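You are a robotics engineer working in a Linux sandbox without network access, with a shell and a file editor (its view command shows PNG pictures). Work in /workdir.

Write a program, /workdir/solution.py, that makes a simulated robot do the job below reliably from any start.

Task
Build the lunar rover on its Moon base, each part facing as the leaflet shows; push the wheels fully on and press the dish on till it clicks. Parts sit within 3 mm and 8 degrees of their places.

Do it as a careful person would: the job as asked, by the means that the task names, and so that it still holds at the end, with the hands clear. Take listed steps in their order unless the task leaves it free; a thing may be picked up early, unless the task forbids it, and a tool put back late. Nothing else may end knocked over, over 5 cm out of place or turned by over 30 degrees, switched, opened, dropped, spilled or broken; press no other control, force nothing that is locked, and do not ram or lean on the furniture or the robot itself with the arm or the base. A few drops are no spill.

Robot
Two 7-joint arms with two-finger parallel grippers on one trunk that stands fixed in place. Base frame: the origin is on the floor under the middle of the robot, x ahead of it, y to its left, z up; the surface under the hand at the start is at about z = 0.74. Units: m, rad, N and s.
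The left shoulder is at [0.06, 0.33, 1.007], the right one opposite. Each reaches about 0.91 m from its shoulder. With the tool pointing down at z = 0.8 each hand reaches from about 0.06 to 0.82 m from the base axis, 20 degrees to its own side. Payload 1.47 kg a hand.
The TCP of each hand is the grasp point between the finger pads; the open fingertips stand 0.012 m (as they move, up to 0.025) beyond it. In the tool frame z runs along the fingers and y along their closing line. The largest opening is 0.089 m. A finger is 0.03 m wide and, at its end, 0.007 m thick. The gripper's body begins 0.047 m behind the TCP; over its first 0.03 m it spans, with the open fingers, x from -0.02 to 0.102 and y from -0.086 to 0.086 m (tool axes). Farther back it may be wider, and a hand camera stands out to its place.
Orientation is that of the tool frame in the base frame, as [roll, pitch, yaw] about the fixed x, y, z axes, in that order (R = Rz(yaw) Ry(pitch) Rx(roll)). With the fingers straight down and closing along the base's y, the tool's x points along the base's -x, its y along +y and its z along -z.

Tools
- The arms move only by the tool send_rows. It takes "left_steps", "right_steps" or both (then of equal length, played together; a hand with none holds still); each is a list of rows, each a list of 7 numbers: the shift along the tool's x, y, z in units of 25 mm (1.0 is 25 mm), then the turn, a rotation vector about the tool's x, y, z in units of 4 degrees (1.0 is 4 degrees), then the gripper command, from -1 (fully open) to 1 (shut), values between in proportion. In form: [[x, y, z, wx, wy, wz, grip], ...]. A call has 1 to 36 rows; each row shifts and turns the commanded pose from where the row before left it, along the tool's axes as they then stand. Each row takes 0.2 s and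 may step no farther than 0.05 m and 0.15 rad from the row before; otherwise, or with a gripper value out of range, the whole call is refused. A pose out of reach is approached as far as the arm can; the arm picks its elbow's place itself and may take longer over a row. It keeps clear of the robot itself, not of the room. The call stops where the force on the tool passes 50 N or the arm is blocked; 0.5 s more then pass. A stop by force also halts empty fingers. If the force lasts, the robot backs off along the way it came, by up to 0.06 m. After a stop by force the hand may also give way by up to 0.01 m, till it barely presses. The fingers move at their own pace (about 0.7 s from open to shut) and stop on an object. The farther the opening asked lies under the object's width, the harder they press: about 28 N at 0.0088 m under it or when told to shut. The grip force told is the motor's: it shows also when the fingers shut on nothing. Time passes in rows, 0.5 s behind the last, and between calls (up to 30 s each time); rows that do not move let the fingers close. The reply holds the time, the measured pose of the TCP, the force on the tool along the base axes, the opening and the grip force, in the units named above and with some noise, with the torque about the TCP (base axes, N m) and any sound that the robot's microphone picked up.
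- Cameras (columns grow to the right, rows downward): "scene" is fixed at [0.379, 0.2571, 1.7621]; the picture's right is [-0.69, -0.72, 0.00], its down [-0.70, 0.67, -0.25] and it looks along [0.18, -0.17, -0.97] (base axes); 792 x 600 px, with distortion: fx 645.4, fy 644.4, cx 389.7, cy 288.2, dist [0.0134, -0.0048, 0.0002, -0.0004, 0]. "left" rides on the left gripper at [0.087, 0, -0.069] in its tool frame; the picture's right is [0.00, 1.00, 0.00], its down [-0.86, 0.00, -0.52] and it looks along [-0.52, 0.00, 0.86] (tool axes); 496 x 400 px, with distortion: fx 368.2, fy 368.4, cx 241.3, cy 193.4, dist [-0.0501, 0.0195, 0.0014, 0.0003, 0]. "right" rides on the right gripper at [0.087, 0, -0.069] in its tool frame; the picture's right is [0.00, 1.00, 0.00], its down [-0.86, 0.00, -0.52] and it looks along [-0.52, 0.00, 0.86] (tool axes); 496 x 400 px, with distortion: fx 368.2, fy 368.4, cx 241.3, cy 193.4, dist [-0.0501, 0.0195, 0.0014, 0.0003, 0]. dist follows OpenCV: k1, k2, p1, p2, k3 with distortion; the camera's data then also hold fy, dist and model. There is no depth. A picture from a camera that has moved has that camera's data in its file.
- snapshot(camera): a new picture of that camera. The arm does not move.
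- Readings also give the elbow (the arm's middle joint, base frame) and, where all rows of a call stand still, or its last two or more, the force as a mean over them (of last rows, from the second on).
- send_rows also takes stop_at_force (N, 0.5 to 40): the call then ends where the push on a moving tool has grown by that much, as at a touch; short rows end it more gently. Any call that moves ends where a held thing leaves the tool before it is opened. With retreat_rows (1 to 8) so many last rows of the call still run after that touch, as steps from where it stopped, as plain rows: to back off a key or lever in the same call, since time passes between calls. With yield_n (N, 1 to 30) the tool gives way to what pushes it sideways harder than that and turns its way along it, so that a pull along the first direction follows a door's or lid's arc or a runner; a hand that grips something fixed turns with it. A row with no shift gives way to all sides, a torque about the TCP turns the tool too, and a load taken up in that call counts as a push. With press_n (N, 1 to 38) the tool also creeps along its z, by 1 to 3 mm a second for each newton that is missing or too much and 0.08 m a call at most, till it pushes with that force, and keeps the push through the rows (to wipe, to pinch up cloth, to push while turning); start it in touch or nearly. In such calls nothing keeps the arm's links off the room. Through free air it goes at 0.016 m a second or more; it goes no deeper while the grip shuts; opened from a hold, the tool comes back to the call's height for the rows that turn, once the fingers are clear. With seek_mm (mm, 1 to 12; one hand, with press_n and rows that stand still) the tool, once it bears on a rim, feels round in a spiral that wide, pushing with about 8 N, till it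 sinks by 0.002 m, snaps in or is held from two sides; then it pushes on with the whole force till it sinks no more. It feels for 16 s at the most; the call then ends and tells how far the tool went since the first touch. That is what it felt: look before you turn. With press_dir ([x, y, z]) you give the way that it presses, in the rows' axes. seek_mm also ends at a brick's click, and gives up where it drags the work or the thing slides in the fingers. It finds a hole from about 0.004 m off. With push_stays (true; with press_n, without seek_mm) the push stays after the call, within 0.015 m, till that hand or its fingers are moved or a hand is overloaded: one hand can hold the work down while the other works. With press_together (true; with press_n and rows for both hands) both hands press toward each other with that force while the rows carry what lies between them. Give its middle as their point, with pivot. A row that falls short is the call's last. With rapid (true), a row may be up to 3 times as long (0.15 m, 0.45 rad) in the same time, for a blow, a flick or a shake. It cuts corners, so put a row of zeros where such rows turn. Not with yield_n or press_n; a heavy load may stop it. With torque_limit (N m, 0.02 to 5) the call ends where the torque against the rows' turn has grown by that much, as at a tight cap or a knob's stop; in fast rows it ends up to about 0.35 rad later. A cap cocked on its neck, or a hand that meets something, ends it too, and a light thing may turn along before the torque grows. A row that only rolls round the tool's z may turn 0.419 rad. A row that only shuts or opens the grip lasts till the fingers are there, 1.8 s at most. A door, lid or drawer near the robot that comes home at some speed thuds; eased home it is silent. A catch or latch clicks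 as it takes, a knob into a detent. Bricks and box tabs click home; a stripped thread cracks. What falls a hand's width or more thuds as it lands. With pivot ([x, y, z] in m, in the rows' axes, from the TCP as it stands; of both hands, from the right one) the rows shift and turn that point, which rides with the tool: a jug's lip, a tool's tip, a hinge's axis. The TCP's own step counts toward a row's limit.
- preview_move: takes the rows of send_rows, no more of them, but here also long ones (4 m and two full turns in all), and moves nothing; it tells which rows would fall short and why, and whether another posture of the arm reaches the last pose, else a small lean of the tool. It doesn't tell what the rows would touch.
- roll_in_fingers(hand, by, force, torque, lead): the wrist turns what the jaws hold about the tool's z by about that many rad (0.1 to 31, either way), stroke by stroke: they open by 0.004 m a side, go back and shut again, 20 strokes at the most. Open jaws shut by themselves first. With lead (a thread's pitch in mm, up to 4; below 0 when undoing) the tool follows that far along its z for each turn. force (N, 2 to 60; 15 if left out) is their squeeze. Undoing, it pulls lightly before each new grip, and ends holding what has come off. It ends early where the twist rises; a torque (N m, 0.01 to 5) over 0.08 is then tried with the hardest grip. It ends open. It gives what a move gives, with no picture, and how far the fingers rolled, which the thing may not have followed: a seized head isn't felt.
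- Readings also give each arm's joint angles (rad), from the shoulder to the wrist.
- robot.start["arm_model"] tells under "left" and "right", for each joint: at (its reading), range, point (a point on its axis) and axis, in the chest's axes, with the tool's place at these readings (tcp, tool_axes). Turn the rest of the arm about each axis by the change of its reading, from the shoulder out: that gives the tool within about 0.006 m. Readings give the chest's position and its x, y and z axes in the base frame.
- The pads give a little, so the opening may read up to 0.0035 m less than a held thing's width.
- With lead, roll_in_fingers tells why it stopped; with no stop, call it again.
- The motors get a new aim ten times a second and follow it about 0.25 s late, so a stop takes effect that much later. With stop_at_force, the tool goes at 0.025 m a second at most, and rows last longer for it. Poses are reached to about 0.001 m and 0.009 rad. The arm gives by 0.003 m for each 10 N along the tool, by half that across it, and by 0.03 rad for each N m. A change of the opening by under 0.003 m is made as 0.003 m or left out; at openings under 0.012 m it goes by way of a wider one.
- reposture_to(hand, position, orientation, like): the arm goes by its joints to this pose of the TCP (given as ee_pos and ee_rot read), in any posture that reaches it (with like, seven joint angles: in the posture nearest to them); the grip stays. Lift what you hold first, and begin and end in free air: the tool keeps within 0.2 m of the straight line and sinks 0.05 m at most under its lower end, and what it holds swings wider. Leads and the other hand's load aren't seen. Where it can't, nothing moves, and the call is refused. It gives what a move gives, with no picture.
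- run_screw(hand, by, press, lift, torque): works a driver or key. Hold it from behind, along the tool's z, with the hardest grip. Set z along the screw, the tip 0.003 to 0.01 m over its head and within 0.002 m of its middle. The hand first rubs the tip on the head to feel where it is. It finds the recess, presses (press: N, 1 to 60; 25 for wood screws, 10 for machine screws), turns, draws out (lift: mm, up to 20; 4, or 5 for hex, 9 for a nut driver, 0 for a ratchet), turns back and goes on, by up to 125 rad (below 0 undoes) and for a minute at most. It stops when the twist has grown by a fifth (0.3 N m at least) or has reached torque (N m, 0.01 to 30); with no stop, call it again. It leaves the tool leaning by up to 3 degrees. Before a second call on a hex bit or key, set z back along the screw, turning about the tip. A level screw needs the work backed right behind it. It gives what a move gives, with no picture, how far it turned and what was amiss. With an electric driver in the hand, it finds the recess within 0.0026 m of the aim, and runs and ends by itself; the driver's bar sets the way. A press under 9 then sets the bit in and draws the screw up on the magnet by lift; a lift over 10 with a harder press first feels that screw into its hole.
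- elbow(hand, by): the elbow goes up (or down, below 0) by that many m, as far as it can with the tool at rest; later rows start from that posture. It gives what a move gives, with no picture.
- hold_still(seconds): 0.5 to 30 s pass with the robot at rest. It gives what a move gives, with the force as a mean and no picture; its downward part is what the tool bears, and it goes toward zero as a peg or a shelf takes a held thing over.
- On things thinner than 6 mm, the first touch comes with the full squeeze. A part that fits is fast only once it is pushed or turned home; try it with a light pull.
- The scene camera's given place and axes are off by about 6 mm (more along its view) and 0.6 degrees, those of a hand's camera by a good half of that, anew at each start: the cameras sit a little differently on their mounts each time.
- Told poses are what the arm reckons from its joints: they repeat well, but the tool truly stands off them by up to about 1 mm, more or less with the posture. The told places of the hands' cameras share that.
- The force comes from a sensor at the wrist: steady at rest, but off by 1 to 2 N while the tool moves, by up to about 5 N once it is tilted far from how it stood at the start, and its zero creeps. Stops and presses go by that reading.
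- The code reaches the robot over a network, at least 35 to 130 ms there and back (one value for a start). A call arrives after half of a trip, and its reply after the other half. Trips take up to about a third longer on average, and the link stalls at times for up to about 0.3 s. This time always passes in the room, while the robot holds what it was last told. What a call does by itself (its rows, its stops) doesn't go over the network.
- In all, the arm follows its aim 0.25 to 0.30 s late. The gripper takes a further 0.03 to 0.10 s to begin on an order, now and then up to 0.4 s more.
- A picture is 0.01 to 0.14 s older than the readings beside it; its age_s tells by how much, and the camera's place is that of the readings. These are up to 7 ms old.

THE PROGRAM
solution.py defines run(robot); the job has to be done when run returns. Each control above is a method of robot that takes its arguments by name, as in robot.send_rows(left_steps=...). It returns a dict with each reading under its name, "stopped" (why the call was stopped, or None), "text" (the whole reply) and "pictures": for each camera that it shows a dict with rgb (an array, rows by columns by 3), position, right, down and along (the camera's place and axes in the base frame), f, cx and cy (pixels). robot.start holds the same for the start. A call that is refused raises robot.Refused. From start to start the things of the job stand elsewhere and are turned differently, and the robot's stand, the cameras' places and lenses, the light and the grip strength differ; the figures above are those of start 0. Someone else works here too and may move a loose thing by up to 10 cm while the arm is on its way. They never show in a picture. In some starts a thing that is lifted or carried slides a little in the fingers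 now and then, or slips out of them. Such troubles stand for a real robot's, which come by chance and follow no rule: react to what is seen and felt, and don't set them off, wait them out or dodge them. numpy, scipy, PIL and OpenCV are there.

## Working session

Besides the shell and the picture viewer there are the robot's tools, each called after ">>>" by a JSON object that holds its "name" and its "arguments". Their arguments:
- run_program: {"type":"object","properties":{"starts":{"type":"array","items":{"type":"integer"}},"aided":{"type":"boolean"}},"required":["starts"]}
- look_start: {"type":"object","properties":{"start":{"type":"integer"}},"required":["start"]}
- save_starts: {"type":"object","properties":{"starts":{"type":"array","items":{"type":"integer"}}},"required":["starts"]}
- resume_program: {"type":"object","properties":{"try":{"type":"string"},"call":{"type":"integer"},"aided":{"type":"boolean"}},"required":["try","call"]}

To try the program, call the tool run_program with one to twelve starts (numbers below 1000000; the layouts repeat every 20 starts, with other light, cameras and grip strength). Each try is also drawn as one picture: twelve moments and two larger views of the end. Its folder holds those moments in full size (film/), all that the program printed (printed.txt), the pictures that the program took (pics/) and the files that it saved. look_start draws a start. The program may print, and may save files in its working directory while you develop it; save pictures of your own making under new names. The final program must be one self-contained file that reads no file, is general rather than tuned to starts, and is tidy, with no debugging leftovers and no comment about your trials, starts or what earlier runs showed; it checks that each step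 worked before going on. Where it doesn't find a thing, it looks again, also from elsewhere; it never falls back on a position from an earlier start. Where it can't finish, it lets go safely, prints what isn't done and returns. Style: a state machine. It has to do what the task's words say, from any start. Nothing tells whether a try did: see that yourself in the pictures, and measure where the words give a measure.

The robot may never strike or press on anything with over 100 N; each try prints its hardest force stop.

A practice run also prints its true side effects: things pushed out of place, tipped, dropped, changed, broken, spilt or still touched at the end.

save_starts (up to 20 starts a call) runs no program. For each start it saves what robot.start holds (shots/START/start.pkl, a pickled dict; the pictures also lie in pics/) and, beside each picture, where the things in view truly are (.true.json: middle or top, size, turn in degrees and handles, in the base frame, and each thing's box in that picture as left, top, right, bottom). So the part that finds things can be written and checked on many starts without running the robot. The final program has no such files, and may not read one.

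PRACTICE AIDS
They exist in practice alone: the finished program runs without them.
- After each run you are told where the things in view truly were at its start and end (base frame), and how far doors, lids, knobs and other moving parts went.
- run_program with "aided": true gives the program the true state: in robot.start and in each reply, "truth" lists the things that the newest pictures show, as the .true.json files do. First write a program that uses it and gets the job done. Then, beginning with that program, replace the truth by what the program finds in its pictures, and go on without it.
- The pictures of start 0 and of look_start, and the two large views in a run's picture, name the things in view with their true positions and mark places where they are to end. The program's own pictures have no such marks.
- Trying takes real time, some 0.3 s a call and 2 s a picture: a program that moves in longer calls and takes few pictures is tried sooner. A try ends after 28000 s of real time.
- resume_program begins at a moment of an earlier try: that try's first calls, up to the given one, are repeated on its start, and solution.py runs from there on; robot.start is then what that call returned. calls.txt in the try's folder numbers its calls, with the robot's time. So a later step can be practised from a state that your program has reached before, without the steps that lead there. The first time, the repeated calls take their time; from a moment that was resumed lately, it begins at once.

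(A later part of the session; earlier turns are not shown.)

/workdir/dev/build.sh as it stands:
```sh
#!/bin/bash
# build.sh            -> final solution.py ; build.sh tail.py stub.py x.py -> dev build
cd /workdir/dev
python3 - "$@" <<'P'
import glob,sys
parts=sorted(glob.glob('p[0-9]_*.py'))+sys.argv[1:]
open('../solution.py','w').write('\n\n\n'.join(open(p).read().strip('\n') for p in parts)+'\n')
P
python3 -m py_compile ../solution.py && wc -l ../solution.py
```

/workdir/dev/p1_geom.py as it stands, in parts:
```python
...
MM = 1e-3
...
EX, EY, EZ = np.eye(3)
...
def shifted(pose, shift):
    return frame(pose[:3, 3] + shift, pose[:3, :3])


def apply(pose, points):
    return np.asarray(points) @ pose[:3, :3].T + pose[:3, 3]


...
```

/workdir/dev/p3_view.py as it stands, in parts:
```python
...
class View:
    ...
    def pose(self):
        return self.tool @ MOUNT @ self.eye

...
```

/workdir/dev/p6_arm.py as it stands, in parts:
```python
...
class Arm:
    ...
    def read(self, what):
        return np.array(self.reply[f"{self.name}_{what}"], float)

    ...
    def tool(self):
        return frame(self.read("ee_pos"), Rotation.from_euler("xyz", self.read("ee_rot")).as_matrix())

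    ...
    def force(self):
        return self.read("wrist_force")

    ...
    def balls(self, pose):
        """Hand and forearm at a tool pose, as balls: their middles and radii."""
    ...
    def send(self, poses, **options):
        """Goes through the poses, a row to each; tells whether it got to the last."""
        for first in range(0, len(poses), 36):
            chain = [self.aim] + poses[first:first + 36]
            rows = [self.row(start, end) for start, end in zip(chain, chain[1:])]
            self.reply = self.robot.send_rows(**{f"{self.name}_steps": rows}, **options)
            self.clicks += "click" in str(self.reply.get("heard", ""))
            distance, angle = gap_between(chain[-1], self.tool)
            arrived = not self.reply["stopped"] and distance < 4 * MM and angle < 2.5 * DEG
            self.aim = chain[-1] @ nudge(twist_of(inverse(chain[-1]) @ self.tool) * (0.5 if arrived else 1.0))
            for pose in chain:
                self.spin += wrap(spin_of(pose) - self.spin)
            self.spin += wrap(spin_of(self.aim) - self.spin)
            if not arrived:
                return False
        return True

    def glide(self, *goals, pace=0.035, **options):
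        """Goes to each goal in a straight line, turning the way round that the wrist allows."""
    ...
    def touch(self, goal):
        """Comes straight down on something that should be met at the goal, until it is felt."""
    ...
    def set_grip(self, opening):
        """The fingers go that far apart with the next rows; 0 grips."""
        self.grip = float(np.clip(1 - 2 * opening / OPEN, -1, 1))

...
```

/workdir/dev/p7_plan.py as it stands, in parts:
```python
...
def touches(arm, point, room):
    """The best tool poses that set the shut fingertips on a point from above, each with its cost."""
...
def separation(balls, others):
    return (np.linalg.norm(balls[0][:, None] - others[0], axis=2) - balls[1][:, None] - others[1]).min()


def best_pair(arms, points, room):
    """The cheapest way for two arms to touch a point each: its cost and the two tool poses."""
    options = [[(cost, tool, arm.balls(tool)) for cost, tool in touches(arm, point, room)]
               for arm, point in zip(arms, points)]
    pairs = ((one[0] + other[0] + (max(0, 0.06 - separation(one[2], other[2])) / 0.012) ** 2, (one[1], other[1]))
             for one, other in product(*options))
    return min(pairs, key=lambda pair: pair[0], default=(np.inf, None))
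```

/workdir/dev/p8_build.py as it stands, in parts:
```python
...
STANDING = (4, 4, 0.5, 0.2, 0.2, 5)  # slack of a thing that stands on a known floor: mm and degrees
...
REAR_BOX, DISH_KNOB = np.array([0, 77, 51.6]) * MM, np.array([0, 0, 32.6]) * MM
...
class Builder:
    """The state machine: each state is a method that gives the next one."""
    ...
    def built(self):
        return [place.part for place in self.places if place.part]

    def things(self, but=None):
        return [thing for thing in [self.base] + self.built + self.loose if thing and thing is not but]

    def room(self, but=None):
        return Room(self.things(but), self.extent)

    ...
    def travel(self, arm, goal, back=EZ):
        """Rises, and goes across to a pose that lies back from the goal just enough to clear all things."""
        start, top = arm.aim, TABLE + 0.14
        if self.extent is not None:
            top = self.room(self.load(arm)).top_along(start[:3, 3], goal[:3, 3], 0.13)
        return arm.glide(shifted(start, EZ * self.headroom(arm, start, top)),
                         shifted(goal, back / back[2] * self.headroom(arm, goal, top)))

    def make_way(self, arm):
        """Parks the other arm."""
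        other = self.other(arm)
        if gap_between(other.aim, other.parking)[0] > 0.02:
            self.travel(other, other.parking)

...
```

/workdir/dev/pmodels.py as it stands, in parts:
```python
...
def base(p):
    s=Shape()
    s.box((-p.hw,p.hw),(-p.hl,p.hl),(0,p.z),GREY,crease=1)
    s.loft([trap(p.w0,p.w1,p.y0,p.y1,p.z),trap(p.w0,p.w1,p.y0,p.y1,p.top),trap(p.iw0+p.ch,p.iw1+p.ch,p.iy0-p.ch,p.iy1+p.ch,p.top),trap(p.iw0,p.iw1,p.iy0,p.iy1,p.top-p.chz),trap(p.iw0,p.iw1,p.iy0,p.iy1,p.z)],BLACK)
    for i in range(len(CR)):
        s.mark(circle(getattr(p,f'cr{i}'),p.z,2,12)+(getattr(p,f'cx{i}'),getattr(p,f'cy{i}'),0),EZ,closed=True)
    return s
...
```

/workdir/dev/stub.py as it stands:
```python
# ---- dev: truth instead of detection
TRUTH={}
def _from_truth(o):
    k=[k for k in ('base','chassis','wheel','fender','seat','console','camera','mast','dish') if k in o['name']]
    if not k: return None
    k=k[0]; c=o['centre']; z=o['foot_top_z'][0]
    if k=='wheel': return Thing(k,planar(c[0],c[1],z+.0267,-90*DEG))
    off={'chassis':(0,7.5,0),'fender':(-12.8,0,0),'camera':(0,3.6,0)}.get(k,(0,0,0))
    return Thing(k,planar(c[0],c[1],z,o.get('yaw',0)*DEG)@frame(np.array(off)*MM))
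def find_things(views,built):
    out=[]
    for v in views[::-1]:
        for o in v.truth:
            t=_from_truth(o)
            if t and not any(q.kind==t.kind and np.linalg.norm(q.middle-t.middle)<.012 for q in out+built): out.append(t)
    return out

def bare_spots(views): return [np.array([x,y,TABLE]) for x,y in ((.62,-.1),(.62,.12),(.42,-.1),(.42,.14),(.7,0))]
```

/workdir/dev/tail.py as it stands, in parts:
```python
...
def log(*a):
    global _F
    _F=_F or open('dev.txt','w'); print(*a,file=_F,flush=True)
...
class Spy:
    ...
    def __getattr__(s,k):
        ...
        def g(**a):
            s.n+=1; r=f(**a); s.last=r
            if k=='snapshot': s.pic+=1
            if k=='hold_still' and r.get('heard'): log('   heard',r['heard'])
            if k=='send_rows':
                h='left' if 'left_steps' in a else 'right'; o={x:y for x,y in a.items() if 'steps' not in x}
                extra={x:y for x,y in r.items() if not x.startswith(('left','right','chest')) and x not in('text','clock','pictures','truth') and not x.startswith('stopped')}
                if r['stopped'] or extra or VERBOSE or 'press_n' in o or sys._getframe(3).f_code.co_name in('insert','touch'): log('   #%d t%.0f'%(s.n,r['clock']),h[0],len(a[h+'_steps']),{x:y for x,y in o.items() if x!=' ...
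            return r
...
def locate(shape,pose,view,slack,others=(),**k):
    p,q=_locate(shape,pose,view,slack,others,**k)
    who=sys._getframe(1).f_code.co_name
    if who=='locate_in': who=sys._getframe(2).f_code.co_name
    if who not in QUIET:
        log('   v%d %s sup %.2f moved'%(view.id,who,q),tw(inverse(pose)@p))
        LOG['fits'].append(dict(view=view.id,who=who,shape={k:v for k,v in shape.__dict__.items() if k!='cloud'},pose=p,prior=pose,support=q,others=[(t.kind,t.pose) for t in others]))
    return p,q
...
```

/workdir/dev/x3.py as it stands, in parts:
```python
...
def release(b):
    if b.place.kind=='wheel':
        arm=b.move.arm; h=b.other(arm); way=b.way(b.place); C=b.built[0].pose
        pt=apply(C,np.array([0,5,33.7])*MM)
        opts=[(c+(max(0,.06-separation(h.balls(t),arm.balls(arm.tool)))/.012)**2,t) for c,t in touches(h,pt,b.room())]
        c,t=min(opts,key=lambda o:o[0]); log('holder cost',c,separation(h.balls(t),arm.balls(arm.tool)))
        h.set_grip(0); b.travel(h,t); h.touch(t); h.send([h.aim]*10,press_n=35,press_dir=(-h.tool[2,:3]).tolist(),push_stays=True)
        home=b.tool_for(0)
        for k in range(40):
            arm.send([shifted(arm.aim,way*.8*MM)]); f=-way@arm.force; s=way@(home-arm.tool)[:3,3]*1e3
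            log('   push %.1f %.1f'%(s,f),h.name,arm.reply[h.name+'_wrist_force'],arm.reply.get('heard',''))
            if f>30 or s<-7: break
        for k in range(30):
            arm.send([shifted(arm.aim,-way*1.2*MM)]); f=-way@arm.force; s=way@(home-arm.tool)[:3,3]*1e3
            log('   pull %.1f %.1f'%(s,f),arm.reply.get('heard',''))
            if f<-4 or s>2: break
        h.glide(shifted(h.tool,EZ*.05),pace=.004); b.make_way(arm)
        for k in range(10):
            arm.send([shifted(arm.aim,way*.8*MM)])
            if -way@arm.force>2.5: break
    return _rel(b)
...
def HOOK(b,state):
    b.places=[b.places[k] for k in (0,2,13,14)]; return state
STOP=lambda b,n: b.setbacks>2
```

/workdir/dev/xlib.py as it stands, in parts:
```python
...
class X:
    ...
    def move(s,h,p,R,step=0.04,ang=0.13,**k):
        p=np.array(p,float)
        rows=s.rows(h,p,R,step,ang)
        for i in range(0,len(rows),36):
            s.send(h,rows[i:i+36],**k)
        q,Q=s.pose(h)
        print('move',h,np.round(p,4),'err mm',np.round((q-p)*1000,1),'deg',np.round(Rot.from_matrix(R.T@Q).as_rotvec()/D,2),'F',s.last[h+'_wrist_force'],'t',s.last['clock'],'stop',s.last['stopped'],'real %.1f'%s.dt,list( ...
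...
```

```bash
cd /workdir; cut -c1-170 runs/012*/dev.txt
```

```text
#0 t0 r0 SURVEY  
#12 t0 r15 CHOOSE  
#12 t0 r15 APPROACH chassis left [544. 319. 744.] cost 4.7 w85 lean 0/0 roll 181/2
!! SETBACK not where it was
#16 t0 r25 SURVEY chassis 
#29 t0 r48 CHOOSE chassis 
#29 t0 r48 APPROACH chassis left [582. 326. 744.] cost 4.7 w85 lean 0/0 roll 180/2
#33 t0 r55 GRASP chassis 
#38 t0 r64 CARRY chassis 
#40 t75 r77 ALIGN chassis 
   v11 measure_held sup 0.62 moved [-0. -0.  0.] [-0.1 -0.  -0. ]
   v12 measure_host sup 0.57 moved [-1.3 -0.4 -0. ] [-0.1  0.   0.1]
   v12 measure_host sup 0.68 moved [-0.4 -0.7 -0.5] [-0.1 -0.1 -0.3]
   v13 measure_held sup 0.61 moved [-0.1 -0.  -0. ] [-0.  -0.1 -0.1]
   v14 measure_host sup 0.54 moved [-1.8 -0.2 -0. ] [-0.1  0.  -0.1]
   v14 measure_host sup 0.70 moved [-1.1 -0.7 -0.2] [-0.2 -0.1  0.1]
#52 t87 r95 INSERT chassis 
   #53 t89 l 19 {'stop_at_force': 2.5} [0.5107, 0.0177, 0.7997] F [-0.7, -0.5, 0.7] o 0.0847 stopped in row 6 (left hand): force 
   #54 t90 l 1  [0.5114, 0.0179, 0.8004] F [-0.8, -0.8, 1.2] o 0.0847  
   #55 t91 l 1  [0.5109, 0.0177, 0.7999] F [-2.3, 1.0, 4.1] o 0.0847  
   #56 t91 l 1  [0.51, 0.0177, 0.7994] F [-2.0, 0.3, 2.9] o 0.0847  
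   #57 t92 l 1  [0.5096, 0.0184, 0.7979] F [-0.8, -0.9, -0.9] o 0.0847  
   #58 t93 l 1  [0.5096, 0.0184, 0.7976] F [-0.7, -0.3, -0.7] o 0.0847  
   #59 t94 l 1  [0.5091, 0.018, 0.7972] F [1.2, -0.5, -0.9] o 0.0847  
   #60 t95 l 1  [0.5091, 0.018, 0.7944] F [0.3, -0.3, -0.9] o 0.0847  
   #61 t96 l 1  [0.5096, 0.0176, 0.7926] F [0.5, 1.0, -1.3] o 0.0847  
   #62 t96 l 1  [0.5097, 0.0175, 0.7913] F [0.0, 0.4, -1.1] o 0.0847  
   #63 t97 l 1  [0.5096, 0.0174, 0.7883] F [0.1, 0.5, -1.2] o 0.0847  
   #64 t98 l 1  [0.5094, 0.0183, 0.7883] F [-0.4, -1.1, -1.0] o 0.0847  
   #65 t99 l 1  [0.5097, 0.0183, 0.7874] F [-0.1, -0.2, -0.9] o 0.0847  
   #66 t100 l 1  [0.5095, 0.0183, 0.7866] F [-0.1, -0.2, -1.0] o 0.0847  
   #67 t100 l 1  [0.5099, 0.0178, 0.7862] F [-0.5, 1.2, 0.3] o 0.0847  
#67 t100 r115 RELEASE chassis off [-1.3  0.7  1. ] [ 0.2  0.  -0.2]
   v15 release sup 0.70 moved [-1.7  1.2  0.9] [ 0.5  0.2 -0.1]
   judge chassis short 0.8 aside 1.9 turn 0.5 sup 0.70 True
#72 t0 r120 CHOOSE chassis 
#72 t0 r121 APPROACH wheel left [ 445. -190.  771.] cost 3.5 w53 lean 0/0 roll 143/279
#76 t0 r130 GRASP wheel 
#81 t0 r140 CARRY wheel 
#82 t129 r147 ALIGN wheel 
   v18 measure_held sup 0.79 moved [-0.4  0.   0.6] [-0.2  0.5 -0.1]
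   v18 measure_rover sup 0.77 moved [ 0.7 -0.8 -0. ] [ 0.2 -0.1  0. ]
   v19 measure_held sup 0.66 moved [-0.3  0.   0.6] [-0.2  0.6 -0. ]
   v19 measure_rover sup 0.73 moved [-0.1 -0.1  0.6] [ 0.2 -0.3 -0. ]
#89 t138 r161 INSERT wheel 
   #91 t144 l 1  [0.4124, 0.0048, 0.797] F [0.3, -0.3, 0.0] o 0.0528  
   #92 t145 l 1  [0.4128, 0.0049, 0.7971] F [-1.1, -0.8, 0.6] o 0.0528  
   #93 t146 l 1  [0.4129, 0.0052, 0.7984] F [-1.5, -2.6, 0.0] o 0.0528  
#93 t146 r172 RELEASE wheel off [1.  0.6 1.1] [ 0.2 -0.2 -0. ]
holder cost 29.566815869046682 0.00013224149826877862
   #94 t151 r 20  [0.4904, -0.0214, 0.8627] F [1.0, -0.5, 0.8] o 0.0 stopped in row 20 (right hand): the force on the tool passed its limit at 81 N (the readings are from
   #95 t152 r 3  [0.5036, 0.0027, 0.8631] F [-11.3, -36.8, 10.3] o 0.0024  {'stops so far': '1, the hardest at 81 N'}
   SHORT right [ 2.3 21.1 -1.8] [-1.4 -0.5  1.8] [ 0.609  0.817 -0.122  1.148  0.316  1.67   0.48 ] 817, -0.122, 1.148, 0.316, 1.67, 0.48]
right_elbow: [0.2678, -0.1929, 1.1699]
right joints allow a turn about the tool's z of: [2.618, -2.618]
chest position: [-0.0001, -0.0001, 1.0069]
chest axes: [[1.0, 0.0, 0.0002], [0.0, 1.0, 0.0002], [-0.0002, -0.0002, 1.0]]
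stops so far: 1, the hardest at 81 N
   #96 t153 r 18 {'stop_at_force': 2} [0.5033, 0.0023, 0.8632] F [-1.7, -3.0, 2.2] o 0.0 stopped in row 2 (right hand): force (hand on the other arm) {'stops so far': '1,
   #97 t154 r 1  [0.5036, 0.0023, 0.863] F [-2.3, -3.5, 3.2] o 0.0  {'stops so far': '1, the hardest at 81 N'}
   #98 t155 r 1  [0.5034, 0.002, 0.8629] F [-2.8, -4.1, 3.3] o 0.0  {'stops so far': '1, the hardest at 81 N'}
   #99 t156 r 1  [0.5036, 0.002, 0.8627] F [-3.0, -5.4, 5.3] o 0.0  {'stops so far': '1, the hardest at 81 N'}
   #100 t157 r 1  [0.5036, 0.0019, 0.8627] F [-3.0, -5.4, 5.4] o 0.0  {'stops so far': '1, the hardest at 81 N'}
   #101 t157 r 1  [0.5043, 0.0019, 0.8621] F [-2.9, -5.9, 6.2] o 0.0  {'stops so far': '1, the hardest at 81 N'}
   #102 t158 r 1  [0.5044, 0.0015, 0.8609] F [-1.6, -5.3, 5.9] o 0.0  {'stops so far': '1, the hardest at 81 N'}
   #103 t159 r 1  [0.5045, 0.0014, 0.8607] F [-1.5, -6.0, 6.7] o 0.0  {'stops so far': '1, the hardest at 81 N'}
   #104 t162 r 10 {'press_n': 35, 'push_stays': True} [0.5039, 0.0028, 0.7977] F [0.3, 0.4, -0.3] o 0.0  {'stops so far': '1, the hardest at 81 N'}
   #105 t163 l 1  [0.4334, 0.0417, 0.7929] F [0.1, -2.6, 3.5] o 0.054  {'stops so far': '1, the hardest at 81 N'}
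   SHORT left [40.6 -2.8  5. ] [  3.   -6.  -10.4] [0.613 0.312 0.009 2.183 0.169 0.7   1.662] .606, 0.904, -0.108, 1.215, 0.318, 1.52, 0.447]
right_elbow: [0.2791, -0.185, 1.1472]
left joints allow a turn about the tool's z of: [5.585, -1.571]
chest position: [-0.0, 0.0, 1.0069]
chest axes: [[1.0, 0.0, 0.0001], [0.0, 1.0, 0.0001], [-0.0001, -0.0001, 1.0]]
stops so far: 1, the hardest at 81 N
   push -42.7 2.1 right [-1.0, -2.4, 2.5] 
   #106 t163 l 1  [0.434, 0.0412, 0.7936] F [1.1, -1.4, 3.4] o 0.054  {'stops so far': '1, the hardest at 81 N'}
   pull -42.6 0.5 
   #107 t164 l 1  [0.4337, 0.0411, 0.7935] F [2.1, -0.8, 2.9] o 0.054  {'stops so far': '1, the hardest at 81 N'}
   pull -42.3 -0.5 
   #108 t165 l 1  [0.4336, 0.0411, 0.7934] F [1.6, 1.0, 3.7] o 0.054  {'stops so far': '1, the hardest at 81 N'}
   pull -42.3 -1.7 
   #109 t166 l 1  [0.4336, 0.0409, 0.7934] F [2.8, 1.1, 3.4] o 0.054  {'stops so far': '1, the hardest at 81 N'}
   pull -42.1 -2.5 
   #110 t167 l 1  [0.4335, 0.0405, 0.7933] F [2.9, 3.1, 3.7] o 0.054  {'stops so far': '1, the hardest at 81 N'}
   pull -41.7 -4.2 
   #111 t170 r 14  [0.5065, -0.0003, 0.8295] F [8.6, -1.0, -10.2] o 0.0  {'stops so far': '1, the hardest at 81 N'}
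   SHORT right [11.6  2.4 14.4] [-0.3 -0.   0.7] [ 0.597  0.859 -0.108  1.173  0.305  1.609  0.478] , 0.859, -0.108, 1.173, 0.305, 1.609, 0.478]
right_elbow: [0.2751, -0.191, 1.1589]
right joints allow a turn about the tool's z of: [2.793, -4.014]
chest position: [0.0002, 0.0, 1.0069]
chest axes: [[1.0, 0.0, -0.0002], [0.0, 1.0, 0.0001], [0.0002, -0.0001, 1.0]]
stops so far: 1, the hardest at 81 N
   #112 t174 r 19  [0.3003, -0.4801, 1.0191] F [0.1, 0.3, 0.0] o 0.0  {'stops so far': '1, the hardest at 81 N'}
   #113 t175 l 1  [0.4298, 0.0378, 0.7917] F [-1.8, -1.2, 2.7] o 0.054  {'stops so far': '1, the hardest at 81 N'}
   SHORT left [-3.7 -2.1  2.1] [ 0.6 -0.5  0.3] [0.614 0.318 0.016 2.18  0.176 0.705 1.662] .264, -0.859, -0.585, 2.456, -0.426, 1.464, -1.677]
right_elbow: [-0.1191, -0.408, 1.232]
left joints allow a turn about the tool's z of: [5.585, -1.571]
chest position: [-0.0, 0.0001, 1.0069]
chest axes: [[1.0, 0.0, 0.0001], [0.0, 1.0, 0.0], [-0.0001, 0.0, 1.0]]
stops so far: 1, the hardest at 81 N
   #114 t176 l 1  [0.43, 0.0385, 0.7922] F [-1.7, -2.7, 1.6] o 0.054  {'stops so far': '1, the hardest at 81 N'}
   #115 t177 l 1  [0.431, 0.0391, 0.7913] F [0.1, -0.2, 0.1] o 0.0629  {'stops so far': '1, the hardest at 81 N'}
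   #116 t179 l 7  [0.4366, 0.0434, 0.8409] F [0.1, -0.1, -0.1] o 0.0629  {'stops so far': '1, the hardest at 81 N'}
   #117 t181 l 1  [0.4366, 0.0434, 0.8409] F [0.0, 0.1, -0.1] o 0.0888  {'stops so far': '1, the hardest at 81 N'}
   v20 measure_rover sup 0.10 moved [-0.5 -0.7 -0.4] [-0.1  0.1  0.5]
   v20 release sup 0.23 moved [10.3  9.8 -0.6] [ 0.8 -1.2 -3.3]
   judge wheel short -10.3 aside 9.8 turn 3.6 sup 0.23 False
!! SETBACK doesn't sit right
#119 t0 r242 SURVEY wheel 
   #120 t189 l 34  [0.4786, 0.0732, 1.0493] F [0.1, 0.1, 0.0] o 0.0888  {'stops so far': '1, the hardest at 81 N'}
   #123 t193 l 11  [0.4865, 0.326, 1.0502] F [0.0, -0.2, -0.4] o 0.0888  {'stops so far': '1, the hardest at 81 N'}
   #126 t198 l 12  [0.2992, 0.4796, 1.0193] F [0.2, 0.2, -0.3] o 0.0888  {'stops so far': '1, the hardest at 81 N'}
   #127 t203 r 18  [0.4775, -0.0107, 1.0526] F [0.1, 0.1, 0.1] o 0.0888  {'stops so far': '1, the hardest at 81 N'}
   #130 t206 r 10  [0.4815, -0.2472, 1.0506] F [0.0, 0.1, 0.1] o 0.0888  {'stops so far': '1, the hardest at 81 N'}
#132 t0 r264 CHOOSE wheel 
#132 t0 r275 APPROACH wheel right [ 445. -240.  771.] cost 3.8 w53 lean 0/0 roll 102/167
   #133 t221 r 14  [0.4448, -0.2512, 0.83] F [0.4, -0.2, 0.1] o 0.0888  {'stops so far': '1, the hardest at 81 N'}
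#135 t0 r286 GRASP wheel 
   #136 t224 r 6  [0.4448, -0.2513, 0.83] F [0.3, -0.2, 0.0] o 0.0641  {'stops so far': '1, the hardest at 81 N'}
   #137 t228 r 12 {'stop_at_force': 4} [0.4445, -0.2504, 0.7777] F [0.3, 0.0, 0.3] o 0.0641  {'stops so far': '1, the hardest at 81 N'}
   #138 t228 r 1  [0.4462, -0.2509, 0.779] F [0.3, -0.2, -0.1] o 0.0641  {'stops so far': '1, the hardest at 81 N'}
   #139 t229 r 1  [0.4439, -0.2506, 0.7788] F [0.4, -0.2, 0.0] o 0.0641  {'stops so far': '1, the hardest at 81 N'}
   #140 t231 r 1  [0.4439, -0.2506, 0.7788] F [0.5, -0.2, 0.1] o 0.0528  {'stops so far': '1, the hardest at 81 N'}
#142 t0 r295 CARRY wheel 
   #143 t235 r 12  [0.4001, -0.015, 0.863] F [0.3, -0.2, 0.0] o 0.0528  {'stops so far': '1, the hardest at 81 N'}
#143 t235 r299 ALIGN wheel 
   v27 measure_held sup 0.73 moved [0.  0.1 0.3] [-0.4  0.5 -0. ]
   v27 measure_rover sup 0.30 moved [8.9 5.5 0.2] [0.  0.1 3.4]
!! SETBACK its place isn't where it was
#145 t0 r303 PUT_ASIDE wheel 
   #146 t241 r 18  [0.4312, -0.1006, 0.8633] F [0.4, -0.1, 0.0] o 0.0528  {'stops so far': '1, the hardest at 81 N'}
#146 t241 r309 SET_DOWN wheel 
   #147 t249 r 36 {'stop_at_force': 2} [0.4312, -0.1003, 0.7909] F [0.3, -0.2, -0.1] o 0.0528  {'stops so far': '1, the hardest at 81 N'}
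   #148 t251 r 12 {'stop_at_force': 2} [0.4312, -0.1004, 0.7745] F [0.5, -0.1, 0.4] o 0.0528 stopped in row 11 (right hand): force {'stops so far': '1, the hardest at 81 
   #149 t252 r 1  [0.4311, -0.1005, 0.7744] F [0.2, 0.0, 0.0] o 0.0607  {'stops so far': '1, the hardest at 81 N'}
   #150 t254 r 7  [0.431, -0.1004, 0.8242] F [0.2, 0.0, -0.1] o 0.0607  {'stops so far': '1, the hardest at 81 N'}
   #151 t256 r 1  [0.431, -0.1004, 0.8242] F [0.2, -0.1, -0.1] o 0.0888  {'stops so far': '1, the hardest at 81 N'}
   v28 set_down sup 0.76 moved [-0.1  0.3  0.6] [ 0.1 -0.3  0.1]
#153 t0 r328 CHOOSE wheel 
#153 t0 r340 APPROACH wheel right [ 445. -290.  771.] cost 3.8 w53 lean 0/0 roll 94/167
   #154 t272 r 14  [0.4444, -0.3007, 0.8331] F [0.3, 0.0, -0.1] o 0.0888  {'stops so far': '1, the hardest at 81 N'}
#156 t0 r353 GRASP wheel 
   #157 t275 r 6  [0.4444, -0.3007, 0.8331] F [0.3, 0.0, 0.0] o 0.0641  {'stops so far': '1, the hardest at 81 N'}
   #158 t278 r 12 {'stop_at_force': 4} [0.4443, -0.3008, 0.7795] F [0.1, -0.2, 0.3] o 0.0641  {'stops so far': '1, the hardest at 81 N'}
   #159 t279 r 1  [0.4455, -0.3003, 0.7784] F [0.3, -0.2, 0.1] o 0.0641  {'stops so far': '1, the hardest at 81 N'}
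   #160 t280 r 1  [0.4454, -0.3004, 0.7797] F [0.5, -0.1, 0.1] o 0.0641  {'stops so far': '1, the hardest at 81 N'}
   #161 t282 r 1  [0.4449, -0.3006, 0.7795] F [0.2, 0.1, -0.1] o 0.0528  {'stops so far': '1, the hardest at 81 N'}
#163 t0 r362 CARRY wheel 
   #164 t286 r 14  [0.399, -0.0152, 0.8645] F [0.5, -0.2, 0.4] o 0.0528  {'stops so far': '1, the hardest at 81 N'}
#164 t286 r367 ALIGN wheel 
   v31 measure_held sup 0.74 moved [-0.4 -0.   0.7] [0.3 0.6 0. ]
   v31 measure_rover sup 0.37 moved [8.9 0.8 0.2] [0.  0.1 3.3]
   #167 t289 r 2  [0.4066, -0.0141, 0.8643] F [0.3, 0.0, 0.0] o 0.0528  {'stops so far': '1, the hardest at 81 N'}
   #168 t293 r 19 {'stop_at_force': 3} [0.4062, -0.0142, 0.7944] F [0.3, 0.1, 0.1] o 0.0528  {'stops so far': '1, the hardest at 81 N'}
   v32 measure_held sup 0.57 moved [-5.8  0.  -5. ] [ 0.1 -9.1 -0. ]
   v32 measure_rover sup 0.16 moved [-1.9  0.   0.6] [ 0.2  0.  -0.6]
!! SETBACK its place isn't where it was
```

```bash
cd /workdir/dev
python3 - <<'E'
s=open('x3.py').read()
s=s.replace("pt=apply(C,np.array([0,5,33.7])*MM)","pt=apply(b.base.pose,np.array([68,-108,15])*MM)")
s=s.replace("h.set_grip(0); b.travel(h,t);","assert separation(h.balls(t),arm.balls(arm.tool))>.045\n        h.set_grip(0); assert b.travel(h,t);")
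s=s.replace("b.places=[b.places[k] for k in (0,2,13,14)]; return state","return state")
s+="\nRESUME=('012_start12',93)\n"
open('x3.py','w').write(s)
s=open('tail.py').read()
s=s.replace("not x.startswith('stopped')}","not x.startswith('stop')}")
open('tail.py','w').write(s)
E
./build.sh stub.py tail.py x3.py
```

```text
1566 ../solution.py
```

>>> {"name": "resume_program", "arguments": {"try": "012_start12", "call": 93, "aided": true}}

```text
start 12: the program ran to its end; ended at 445 s after 205 calls; force stops 2, the hardest at 50 N; side effects: rv wheel0 on the floor; rv chassis broken; picture: runs/013_start12/film.png
truly, at the start (base frame, m): moon base middle [0.505, 0.021, 0.756], turned 57.0 degrees; rover chassis middle [0.537, 0.319, 0.77], turned -90.0 degrees; rover wheel middle [0.445, -0.19, 0.77], turned -114.0 degrees; orange fender middle [0.535, -0.193, 0.758], turned -90.0 degrees; rover wheel middle [0.445, -0.24, 0.77], turned -114.0 degrees; orange fender middle [0.535, -0.266, 0.758], turned -90.0 degrees; rover wheel middle [0.445, -0.29, 0.77], turned -114.0 degrees; orange fender middle [0.63, -0.193, 0.758], turned -90.0 degrees; rover wheel middle [0.445, -0.34, 0.77], turned -114.0 degrees; orange fender middle [0.63, -0.266, 0.758], turned -90.0 degrees; blue rover seat middle [0.525, 0.207, 0.767], turned -90.0 degrees; blue rover seat middle [0.59, 0.207, 0.767], turned -90.0 degrees; black console middle [0.465, 0.21, 0.764], turned -90.0 degrees; gold camera middle [0.654, 0.207, 0.763], turned -90.0 degrees; antenna mast middle [0.64, -0.343, 0.777], turned -90.0 degrees; gold dish antenna middle [0.573, -0.342, 0.761], turned -19.0 degrees
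truly, at the end (base frame, m): moon base middle [0.507, 0.025, 0.756], turned 55.0 degrees; rover chassis middle [-8.446, 8.192, -59.974], turned 56.0 degrees; blue rover seat middle [0.525, 0.207, 0.767], turned -90.0 degrees; blue rover seat middle [0.59, 0.207, 0.767], turned -90.0 degrees; black console middle [0.465, 0.21, 0.764], turned -90.0 degrees; gold camera middle [0.654, 0.207, 0.763], turned -90.0 degrees; antenna mast middle [0.388, -0.106, 0.756], turned 19.0 degrees; gold dish antenna middle [0.425, -0.124, 0.765], turned -100.0 degrees; cream rover tray middle [0.54, -0.265, 0.755], turned -90.0 degrees; teal rover tray middle [0.54, 0.285, 0.745], turned -90.0 degrees; rover leaflet middle [0.837, 0.196, 0.873], turned -83.0 degrees
dish: slid in the fingers
dish: slid in the fingers
dish: didn't click
dish: didn't click
dish: didn't click
real 335 s, calls 298, pics 19
```

```bash
cd /workdir; cut -c1-170 runs/013*/dev.txt
```

```text
#93 t146 r0 RELEASE wheel off [1.  0.6 1.1] [ 0.2 -0.2 -0. ]
holder cost 3.7911404333742817 0.04712505446978912
   #97 t160 r 1  [0.6356, 0.0185, 0.7812] F [0.1, 0.1, 0.1] o 0.0  
   #98 t161 r 1  [0.6356, 0.0184, 0.7813] F [0.1, 0.0, 0.1] o 0.0  
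   #99 t161 r 1  [0.6356, 0.0185, 0.7804] F [0.2, -0.2, -0.1] o 0.0  
   #100 t162 r 1  [0.6357, 0.0185, 0.7801] F [0.1, -0.1, 1.0] o 0.0  
   #101 t165 r 10 {'press_n': 35, 'push_stays': True} [0.6364, 0.0191, 0.7799] F [-17.5, -10.5, 35.3] o 0.0  
   push -1.2 3.2 right [-17.2, -10.3, 35.1] 
   push -1.4 3.6 right [-17.3, -10.4, 35.4] 
   push -1.4 5.0 right [-17.1, -10.3, 35.2] 
   push -1.4 6.3 right [-17.0, -10.2, 35.0] 
   push -1.7 6.2 right [-16.8, -10.0, 34.9] 
   push -2.1 7.3 right [-16.4, -9.8, 34.8] 
   push -2.7 7.4 right [-16.1, -9.5, 34.8] 
   push -2.7 8.6 right [-15.8, -9.4, 34.5] 
   push -3.7 8.4 right [-15.4, -9.2, 34.3] 
   push -4.1 8.8 right [-15.1, -8.9, 34.1] 
   push -4.9 9.1 right [-14.7, -8.8, 34.0] 
   push -4.9 9.8 right [-14.4, -8.6, 33.9] 
   #114 t176 l 1  [0.4141, 0.011, 0.7973] F [-2.5, 0.0, -0.1] o 0.0528 stopped in row 1 (right hand): the force on the tool passed its limit at 50 N (the readings are fro
   push -6.4 1.4 right [-0.9, -0.7, 2.1] 
   push -6.5 2.2 right [-1.0, -0.1, 2.6] 
   push -6.6 3.2 right [-0.9, 0.0, 2.5] 
   push -6.6 3.5 right [-1.0, 0.0, 2.7] 
   push -6.5 4.8 right [-0.8, 0.2, 2.5] 
   push -6.6 5.0 right [-0.7, 0.1, 2.5] 
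   push -6.6 6.3 right [-0.8, 0.2, 2.5] 
   push -6.8 7.2 right [-0.7, 0.2, 2.5] 
   push -6.8 7.7 right [-0.6, 0.2, 2.4] 
   push -7.7 7.5 right [-0.2, -0.6, 3.1] 
   pull -7.6 7.3 
   pull -7.5 4.6 
   pull -7.4 3.2 
   pull -7.4 2.0 
   pull -7.0 0.4 
   pull -6.4 0.4 
   pull -5.1 -0.7 
   pull -3.6 -0.8 
   pull -2.1 -0.5 
   pull -1.1 -0.2 
   pull 0.2 -0.5 
   pull 1.7 -0.7 
   pull 1.7 0.1 
   pull 2.9 -0.8 
   v0 measure_rover sup 0.83 moved [4.6 1.5 0.2] [ 0.2 -0.2 -1.2]
   v0 release sup 0.73 moved [-1.4 -0.   0.1] [ 0.7 -0.1  0.3]
   judge wheel short 1.4 aside 0.1 turn 0.3 sup 0.73 True
#154 t0 r94 CHOOSE wheel 
#154 t0 r94 APPROACH mast right [ 640. -343.  744.] cost 1.9 w12 lean 0/0 roll 89/78
#158 t0 r103 GRASP mast 
#164 t0 r112 CARRY mast 
#165 t240 r116 ALIGN mast 
   v3 measure_held sup 0.71 moved [ 0.7  0.  -0.7] [-0.  -0.3 -0.1]
   v3 measure_rover sup 0.71 moved [-0.2  0.4  0.3] [ 0.2  0.3 -0. ]
   v4 measure_held sup 0.72 moved [ 0.6  0.  -0.6] [ 0.  -0.3  0.1]
   v4 measure_rover sup 0.70 moved [-0.1 -0.1  0. ] [ 0.2  0.2 -0. ]
#172 t247 r124 INSERT mast 
#173 t251 r127 RELEASE mast off [0.3 0.6 0.1] [-0.1  0.1 -0.1]
   v5 measure_rover sup 0.71 moved [ 0.2  0.3 -0. ] [ 0.2  0.3 -0. ]
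   v5 release sup 0.72 moved [ 0.1 -0.1  0.6] [-0.1 -0.2 -0.2]
   judge mast short 0.6 aside 0.0 turn 0.2 sup 0.72 True
#178 t0 r132 CHOOSE mast 
#178 t0 r132 APPROACH dish right [ 573. -342.  744.] cost 4.4 w12 lean 0/0 roll 333/78
#182 t0 r138 GRASP dish 
#189 t0 r146 CARRY dish 
#191 t286 r155 ALIGN dish 
   v8 measure_held sup 0.42 moved [1.7 0.  4.2] [ 0.1 -9.1  0. ]
   v8 measure_rover sup 0.75 moved [-0.3  0.1 -0.1] [ 0.2  0.4 -0. ]
   v8 measure_host sup 0.58 moved [-0.  -0.1  0. ] [ 0.6 -0.7 -0. ]
!! SETBACK slid in the fingers
#193 t0 r157 CARRY dish 
#194 t289 r158 ALIGN dish 
   v9 measure_held sup 0.63 moved [-2.   0.   2.4] [0.  6.8 0. ]
   v9 measure_rover sup 0.77 moved [-0.1  0.1 -0.1] [0.2 0.5 0.1]
   v9 measure_host sup 0.65 moved [-0.  -0.1 -0. ] [-0.4  0.2 -0.1]
!! SETBACK slid in the fingers
#196 t0 r160 CARRY dish 
#197 t292 r161 ALIGN dish 
   v10 measure_held sup 0.76 moved [-0.4 -0.   0. ] [-0.   2.2 -0. ]
   v10 measure_rover sup 0.74 moved [ 0.2 -0.1 -0. ] [ 0.1  0.4 -0. ]
   v10 measure_host sup 0.65 moved [-0.1 -0.2 -0.1] [-0.1 -0.1  0. ]
   v11 measure_held sup 0.72 moved [-0.5 -0.   0.3] [-0.   2.1  0.1]
   v11 measure_rover sup 0.74 moved [-0.  -0.4  0.1] [ 0.2  0.5 -0. ]
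   v11 measure_host sup 0.65 moved [-0.   0.1 -0. ] [0.1 0.  0.1]
#204 t299 r168 INSERT dish 
#205 t301 r170 RELEASE dish off [0.4 0.1 0.7] [ 0.2 -0.1 -0.1]
   v12 measure_rover sup 0.72 moved [-0.2  0.5 -0.2] [ 0.2  0.4 -0. ]
   v12 release sup 0.72 moved [0.1 0.5 1.2] [-0.9  0.4 -0.3]
   judge dish short 1.2 aside 0.8 turn 1.0 sup 0.72 True
#210 t0 r174 CHOOSE dish 
#210 t0 r174 PRESS  
   v13 measure_rover sup 0.69 moved [-0.5 -0.   0.2] [0.1 0.1 0.1]
   #217 t322 l 1  [0.4419, 0.0687, 0.8325] F [0.2, -0.3, -0.5] o 0.0  
   #218 t322 l 1  [0.442, 0.0687, 0.832] F [0.2, 0.0, 1.2] o 0.0  
   v14 measure_rover sup 0.70 moved [ 1.6 -1.  -0.6] [-0.  -0.1 -0. ]
   #223 t332 r 4 {'stop_at_force': 2} [0.5787, -0.0537, 0.9073] F [0.5, 0.0, 0.5] o 0.0 stopped in row 4 (right hand): force 
   #224 t333 r 1  [0.5789, -0.0537, 0.9072] F [0.4, -0.2, 1.9] o 0.0  
   #225 t334 r 6 {'press_n': 8} [0.58, -0.0537, 0.9068] F [0.1, -0.8, 8.4] o 0.0  
   #226 t336 r 6 {'press_n': 14} [0.5809, -0.0534, 0.906] F [-0.3, -1.6, 13.4] o 0.0  
   #227 t338 r 6 {'press_n': 20} [0.582, -0.0532, 0.9055] F [-0.3, -2.4, 19.2] o 0.0  
   #228 t340 r 6 {'press_n': 26} [0.583, -0.0531, 0.9039] F [-0.5, -3.0, 24.7] o 0.0  {'heard': 'snap'}
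   #229 t342 r 6 {'press_n': 32} [0.585, -0.053, 0.9036] F [-0.5, -4.4, 31.7] o 0.0  
   #230 t344 r 6 {'press_n': 38} [0.5777, -0.0533, 0.8579] F [0.5, -0.1, -0.1] o 0.0  {'heard': 'crash, thud'}
   #232 t347 l 9  [0.4408, 0.0691, 0.8412] F [-2.2, 1.7, 4.6] o 0.0 stopped in row 4 (left hand): the force on the tool passed its limit at 50 N (the readings are from af
!! SETBACK didn't click
#232 t347 r243 CHOOSE dish 
#232 t347 r243 PRESS  
   v15 measure_rover sup 0.12 moved [5.2 7.3 0.2] [ 0.  -0.1  2.3]
   #238 t358 l 9 {'stop_at_force': 2} [0.4439, 0.0696, 0.8451] F [0.4, 0.0, -0.2] o 0.0 stopped in row 5 (left hand): force 
   #239 t359 l 1  [0.4441, 0.0696, 0.8446] F [0.2, -0.2, -0.2] o 0.0  
   #240 t360 l 1  [0.4441, 0.0697, 0.8446] F [0.3, 0.0, -0.2] o 0.0  
   #241 t361 l 1  [0.4442, 0.0695, 0.8434] F [0.3, -0.2, -0.4] o 0.0  
   #242 t362 l 1  [0.4443, 0.0698, 0.8422] F [0.2, 0.0, -0.3] o 0.0  
   #243 t362 l 1  [0.4443, 0.0698, 0.8423] F [0.2, -0.1, -0.2] o 0.0  
   #244 t363 l 1  [0.444, 0.0696, 0.8414] F [0.3, 0.0, -0.1] o 0.0  
   #245 t364 l 1  [0.4441, 0.0697, 0.8402] F [0.3, -0.4, -0.4] o 0.0  
   v16 measure_rover sup 0.12 moved [-0.1 -0.2  0. ] [ 0.1  0.  -1.5]
   #251 t374 r 1  [0.5786, -0.054, 0.9034] F [0.5, -0.1, 0.0] o 0.0  
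   #252 t375 r 1  [0.5783, -0.054, 0.9023] F [0.5, -0.1, -0.1] o 0.0  
   #253 t376 r 1  [0.5783, -0.054, 0.9022] F [0.5, -0.1, 0.2] o 0.0  
   #254 t377 r 1  [0.5784, -0.054, 0.9013] F [0.5, -0.2, 0.1] o 0.0  
   #255 t378 r 1  [0.5783, -0.0539, 0.9004] F [0.6, 0.0, 0.0] o 0.0  
   #256 t378 r 1  [0.5783, -0.054, 0.9004] F [0.5, 0.0, 0.1] o 0.0  
   #257 t379 r 1  [0.5783, -0.0541, 0.8991] F [0.3, -0.2, 0.2] o 0.0  
   #258 t381 r 6 {'press_n': 8} [0.5783, -0.0537, 0.8791] F [0.4, -0.2, 0.2] o 0.0  
   #259 t383 r 6 {'press_n': 14} [0.5784, -0.0536, 0.8435] F [0.5, -0.3, -0.2] o 0.0  
   #260 t385 r 6 {'press_n': 20} [0.5779, -0.0537, 0.8078] F [0.4, -0.1, 0.0] o 0.0  
   #261 t387 r 6 {'press_n': 26} [0.5788, -0.0536, 0.7801] F [-4.7, -2.8, 13.7] o 0.0  
   #262 t388 r 6 {'press_n': 32} [0.5788, -0.0536, 0.7801] F [-14.0, -7.9, 31.4] o 0.0  
   #263 t390 r 6 {'press_n': 38} [0.5789, -0.0536, 0.78] F [-17.6, -9.9, 38.5] o 0.0  
   SHORT right [ 0.4  0.5 22.1] [-0.1  0.   0. ] [ 0.478  0.613  0.012  1.724 -0.009  0.806  1.545] ngles: [0.478, 0.613, 0.012, 1.724, -0.009, 0.806, 1.545]
right_elbow: [0.2471, -0.2319, 1.217]
right joints allow a turn about the tool's z of: [2.094, -5.061]
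chest position: [0.0002, -0.0, 1.0071]
chest axes: [[1.0, 0.0, 0.0], [0.0, 1.0, 0.0], [0.0, 0.0, 1.0]]
stops so far: 2, the hardest at 50 N
!! SETBACK didn't click
#265 t395 r291 CHOOSE dish 
#265 t395 r291 PRESS  
   v17 measure_rover sup 0.15 moved [5.  6.5 0.5] [0.1 0.  2.4]
   #272 t409 l 1  [0.4432, 0.0699, 0.8308] F [0.4, 0.0, -0.5] o 0.0  
   #273 t410 l 1  [0.4441, 0.0707, 0.8297] F [0.1, 0.3, -0.6] o 0.0  
   #274 t410 l 1  [0.444, 0.0704, 0.8299] F [0.5, -0.1, -0.9] o 0.0  
   #275 t411 l 1  [0.4438, 0.0704, 0.8288] F [0.5, 0.1, -0.6] o 0.0  
   #276 t412 l 1  [0.4441, 0.0704, 0.8278] F [0.2, 0.1, -0.5] o 0.0  
   #277 t413 l 1  [0.444, 0.0703, 0.8278] F [0.5, 0.1, -0.6] o 0.0  
   #278 t414 l 1  [0.4439, 0.0701, 0.8266] F [0.4, 0.0, -0.4] o 0.0  
   v18 measure_rover sup 0.12 moved [-0.1 -0.1  0.1] [ 0.1  0.  -1.5]
   #284 t424 r 1  [0.5777, -0.053, 0.9039] F [0.4, -0.4, 0.0] o 0.0  
   #285 t425 r 1  [0.5777, -0.0528, 0.9029] F [0.3, -0.5, 0.1] o 0.0  
   #286 t426 r 1  [0.5776, -0.0527, 0.9017] F [0.4, -0.4, 0.0] o 0.0  
   #287 t426 r 1  [0.5776, -0.0527, 0.9017] F [0.5, -0.5, 0.0] o 0.0  
   #288 t427 r 1  [0.5777, -0.0528, 0.9006] F [0.4, -0.2, 0.0] o 0.0  
   #289 t428 r 1  [0.5774, -0.053, 0.8997] F [0.4, -0.5, 0.0] o 0.0  
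   #290 t429 r 1  [0.5774, -0.053, 0.8997] F [0.5, -0.2, 0.1] o 0.0  
   #291 t431 r 6 {'press_n': 8} [0.5776, -0.0528, 0.8792] F [0.3, -0.3, -0.1] o 0.0  
   #292 t432 r 6 {'press_n': 14} [0.5773, -0.0529, 0.8442] F [0.3, -0.3, 0.2] o 0.0  
   #293 t434 r 6 {'press_n': 20} [0.5771, -0.0527, 0.8085] F [0.3, -0.3, 0.2] o 0.0  
   #294 t436 r 6 {'press_n': 26} [0.5783, -0.0527, 0.7801] F [-4.7, -3.5, 14.0] o 0.0  
   #295 t438 r 6 {'press_n': 32} [0.5783, -0.0527, 0.7801] F [-14.1, -8.3, 31.7] o 0.0  
   #296 t440 r 6 {'press_n': 38} [0.5784, -0.0527, 0.7801] F [-17.7, -10.1, 38.7] o 0.0  
   SHORT right [ 0.   1.  22.2] [-0.1 -0.1  0. ] [ 0.454  0.611  0.044  1.73  -0.031  0.801  1.559]  angles: [0.454, 0.611, 0.044, 1.73, -0.031, 0.801, 1.559]
right_elbow: [0.2491, -0.236, 1.2169]
right joints allow a turn about the tool's z of: [2.094, -5.236]
chest position: [0.0001, 0.0, 1.0069]
chest axes: [[1.0, 0.0, 0.0], [0.0, 1.0, 0.0], [0.0, 0.0, 1.0]]
stops so far: 2, the hardest at 50 N
!! SETBACK didn't click
```

```bash
cd /workdir/dev
python3 - <<'E'
s=open('p6_arm.py').read()
s=s.replace('''self.clicks += "click" in str(self.reply.get("heard", ""))''','''self.clicks += any(sound in str(self.reply.get("heard")) for sound in ("click", "snap"))''')
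open('p6_arm.py','w').write(s)
E
cat > x4.py <<'E'
QUIET=('approach','grasp')
def host(b,place):
    return next((t.pose for t in b.things() if t.kind==place.host),np.eye(4))
Builder.host=host
_mh=Builder.measure_host
def measure_host(b,view):
    if b.target.host!='mast': return _mh(b,view)
    m=next(t for t in b.loose if t.kind=='mast')
    m.pose,q=locate(m.shape,m.pose,view,STANDING,[b.move.thing]); return q>.3
Builder.measure_host=measure_host
Builder.measure_rover=lambda b,v,o=():True
def step(b,arms,d):
    r=b.arms['left'].robot.send_rows(**{a.name+'_steps':[[*(a.tool[:3,:3].T@np.array(x)/.025).tolist(),0,0,0,1]] for a,x in zip(arms,d)})
    for a in b.arms.values(): a.reply=r
    return r
def press(b):
    a=b.move.arm; pt=apply(b.built[-1].pose,DISH_KNOB); t=touches(a,pt,b.room())[0][1]
    a.set_grip(0); assert b.travel(a,t); a.touch(t); seq=[]
    for k in range(40):
        f=a.force; r=step(b,[a],[-EZ*.7*MM+f*(1,1,0)*.08*MM]); seq.append('%.1f@%.1f%s'%(a.force[2],a.tool[2,3]*1e3-800,r.get('heard','')))
        if r.get('heard') or a.force[2]>42: break
    print('SNAP',seq[0],seq[-3:]); log(seq)
    a.aim=a.tool; a.glide(shifted(a.tool,EZ*.03),pace=.004)
    arms=list(b.arms.values()); C=b.built[0].pose
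    pts=[apply(C,REAR_BOX),apply(C,np.array([0,-68,51.7])*MM)]
    _,tools,pair=min(((*best_pair(p,pts,b.room()),p) for p in (arms,arms[::-1])),key=lambda o:o[0])
    sep=separation(pair[0].balls(tools[0]),pair[1].balls(tools[1])); log('sep',sep); assert sep>.04
    b.make_way(pair[0])
    for arm,t in zip(pair,tools): arm.set_grip(0); assert b.travel(arm,t); arm.touch(t)
    seq=[]
    for k in range(40):
        r=step(b,pair,[-EZ*.7*MM+x.force*(1,1,0)*.08*MM for x in pair]); seq.append('%.1f+%.1f%s'%(pair[0].force[2],pair[1].force[2],r.get('heard','')))
        if r.get('heard') or r['stopped'] or pair[0].force[2]>42: break
    print('BREAK',seq[-3:]); log(seq)
Builder.press=press
def HOOK(b,state):
    b.places=[b.places[k] for k in (0,14)]; return state
STOP=lambda b,n: b.setbacks>3
E
./build.sh stub.py tail.py x4.py
```

```text
1574 ../solution.py
```

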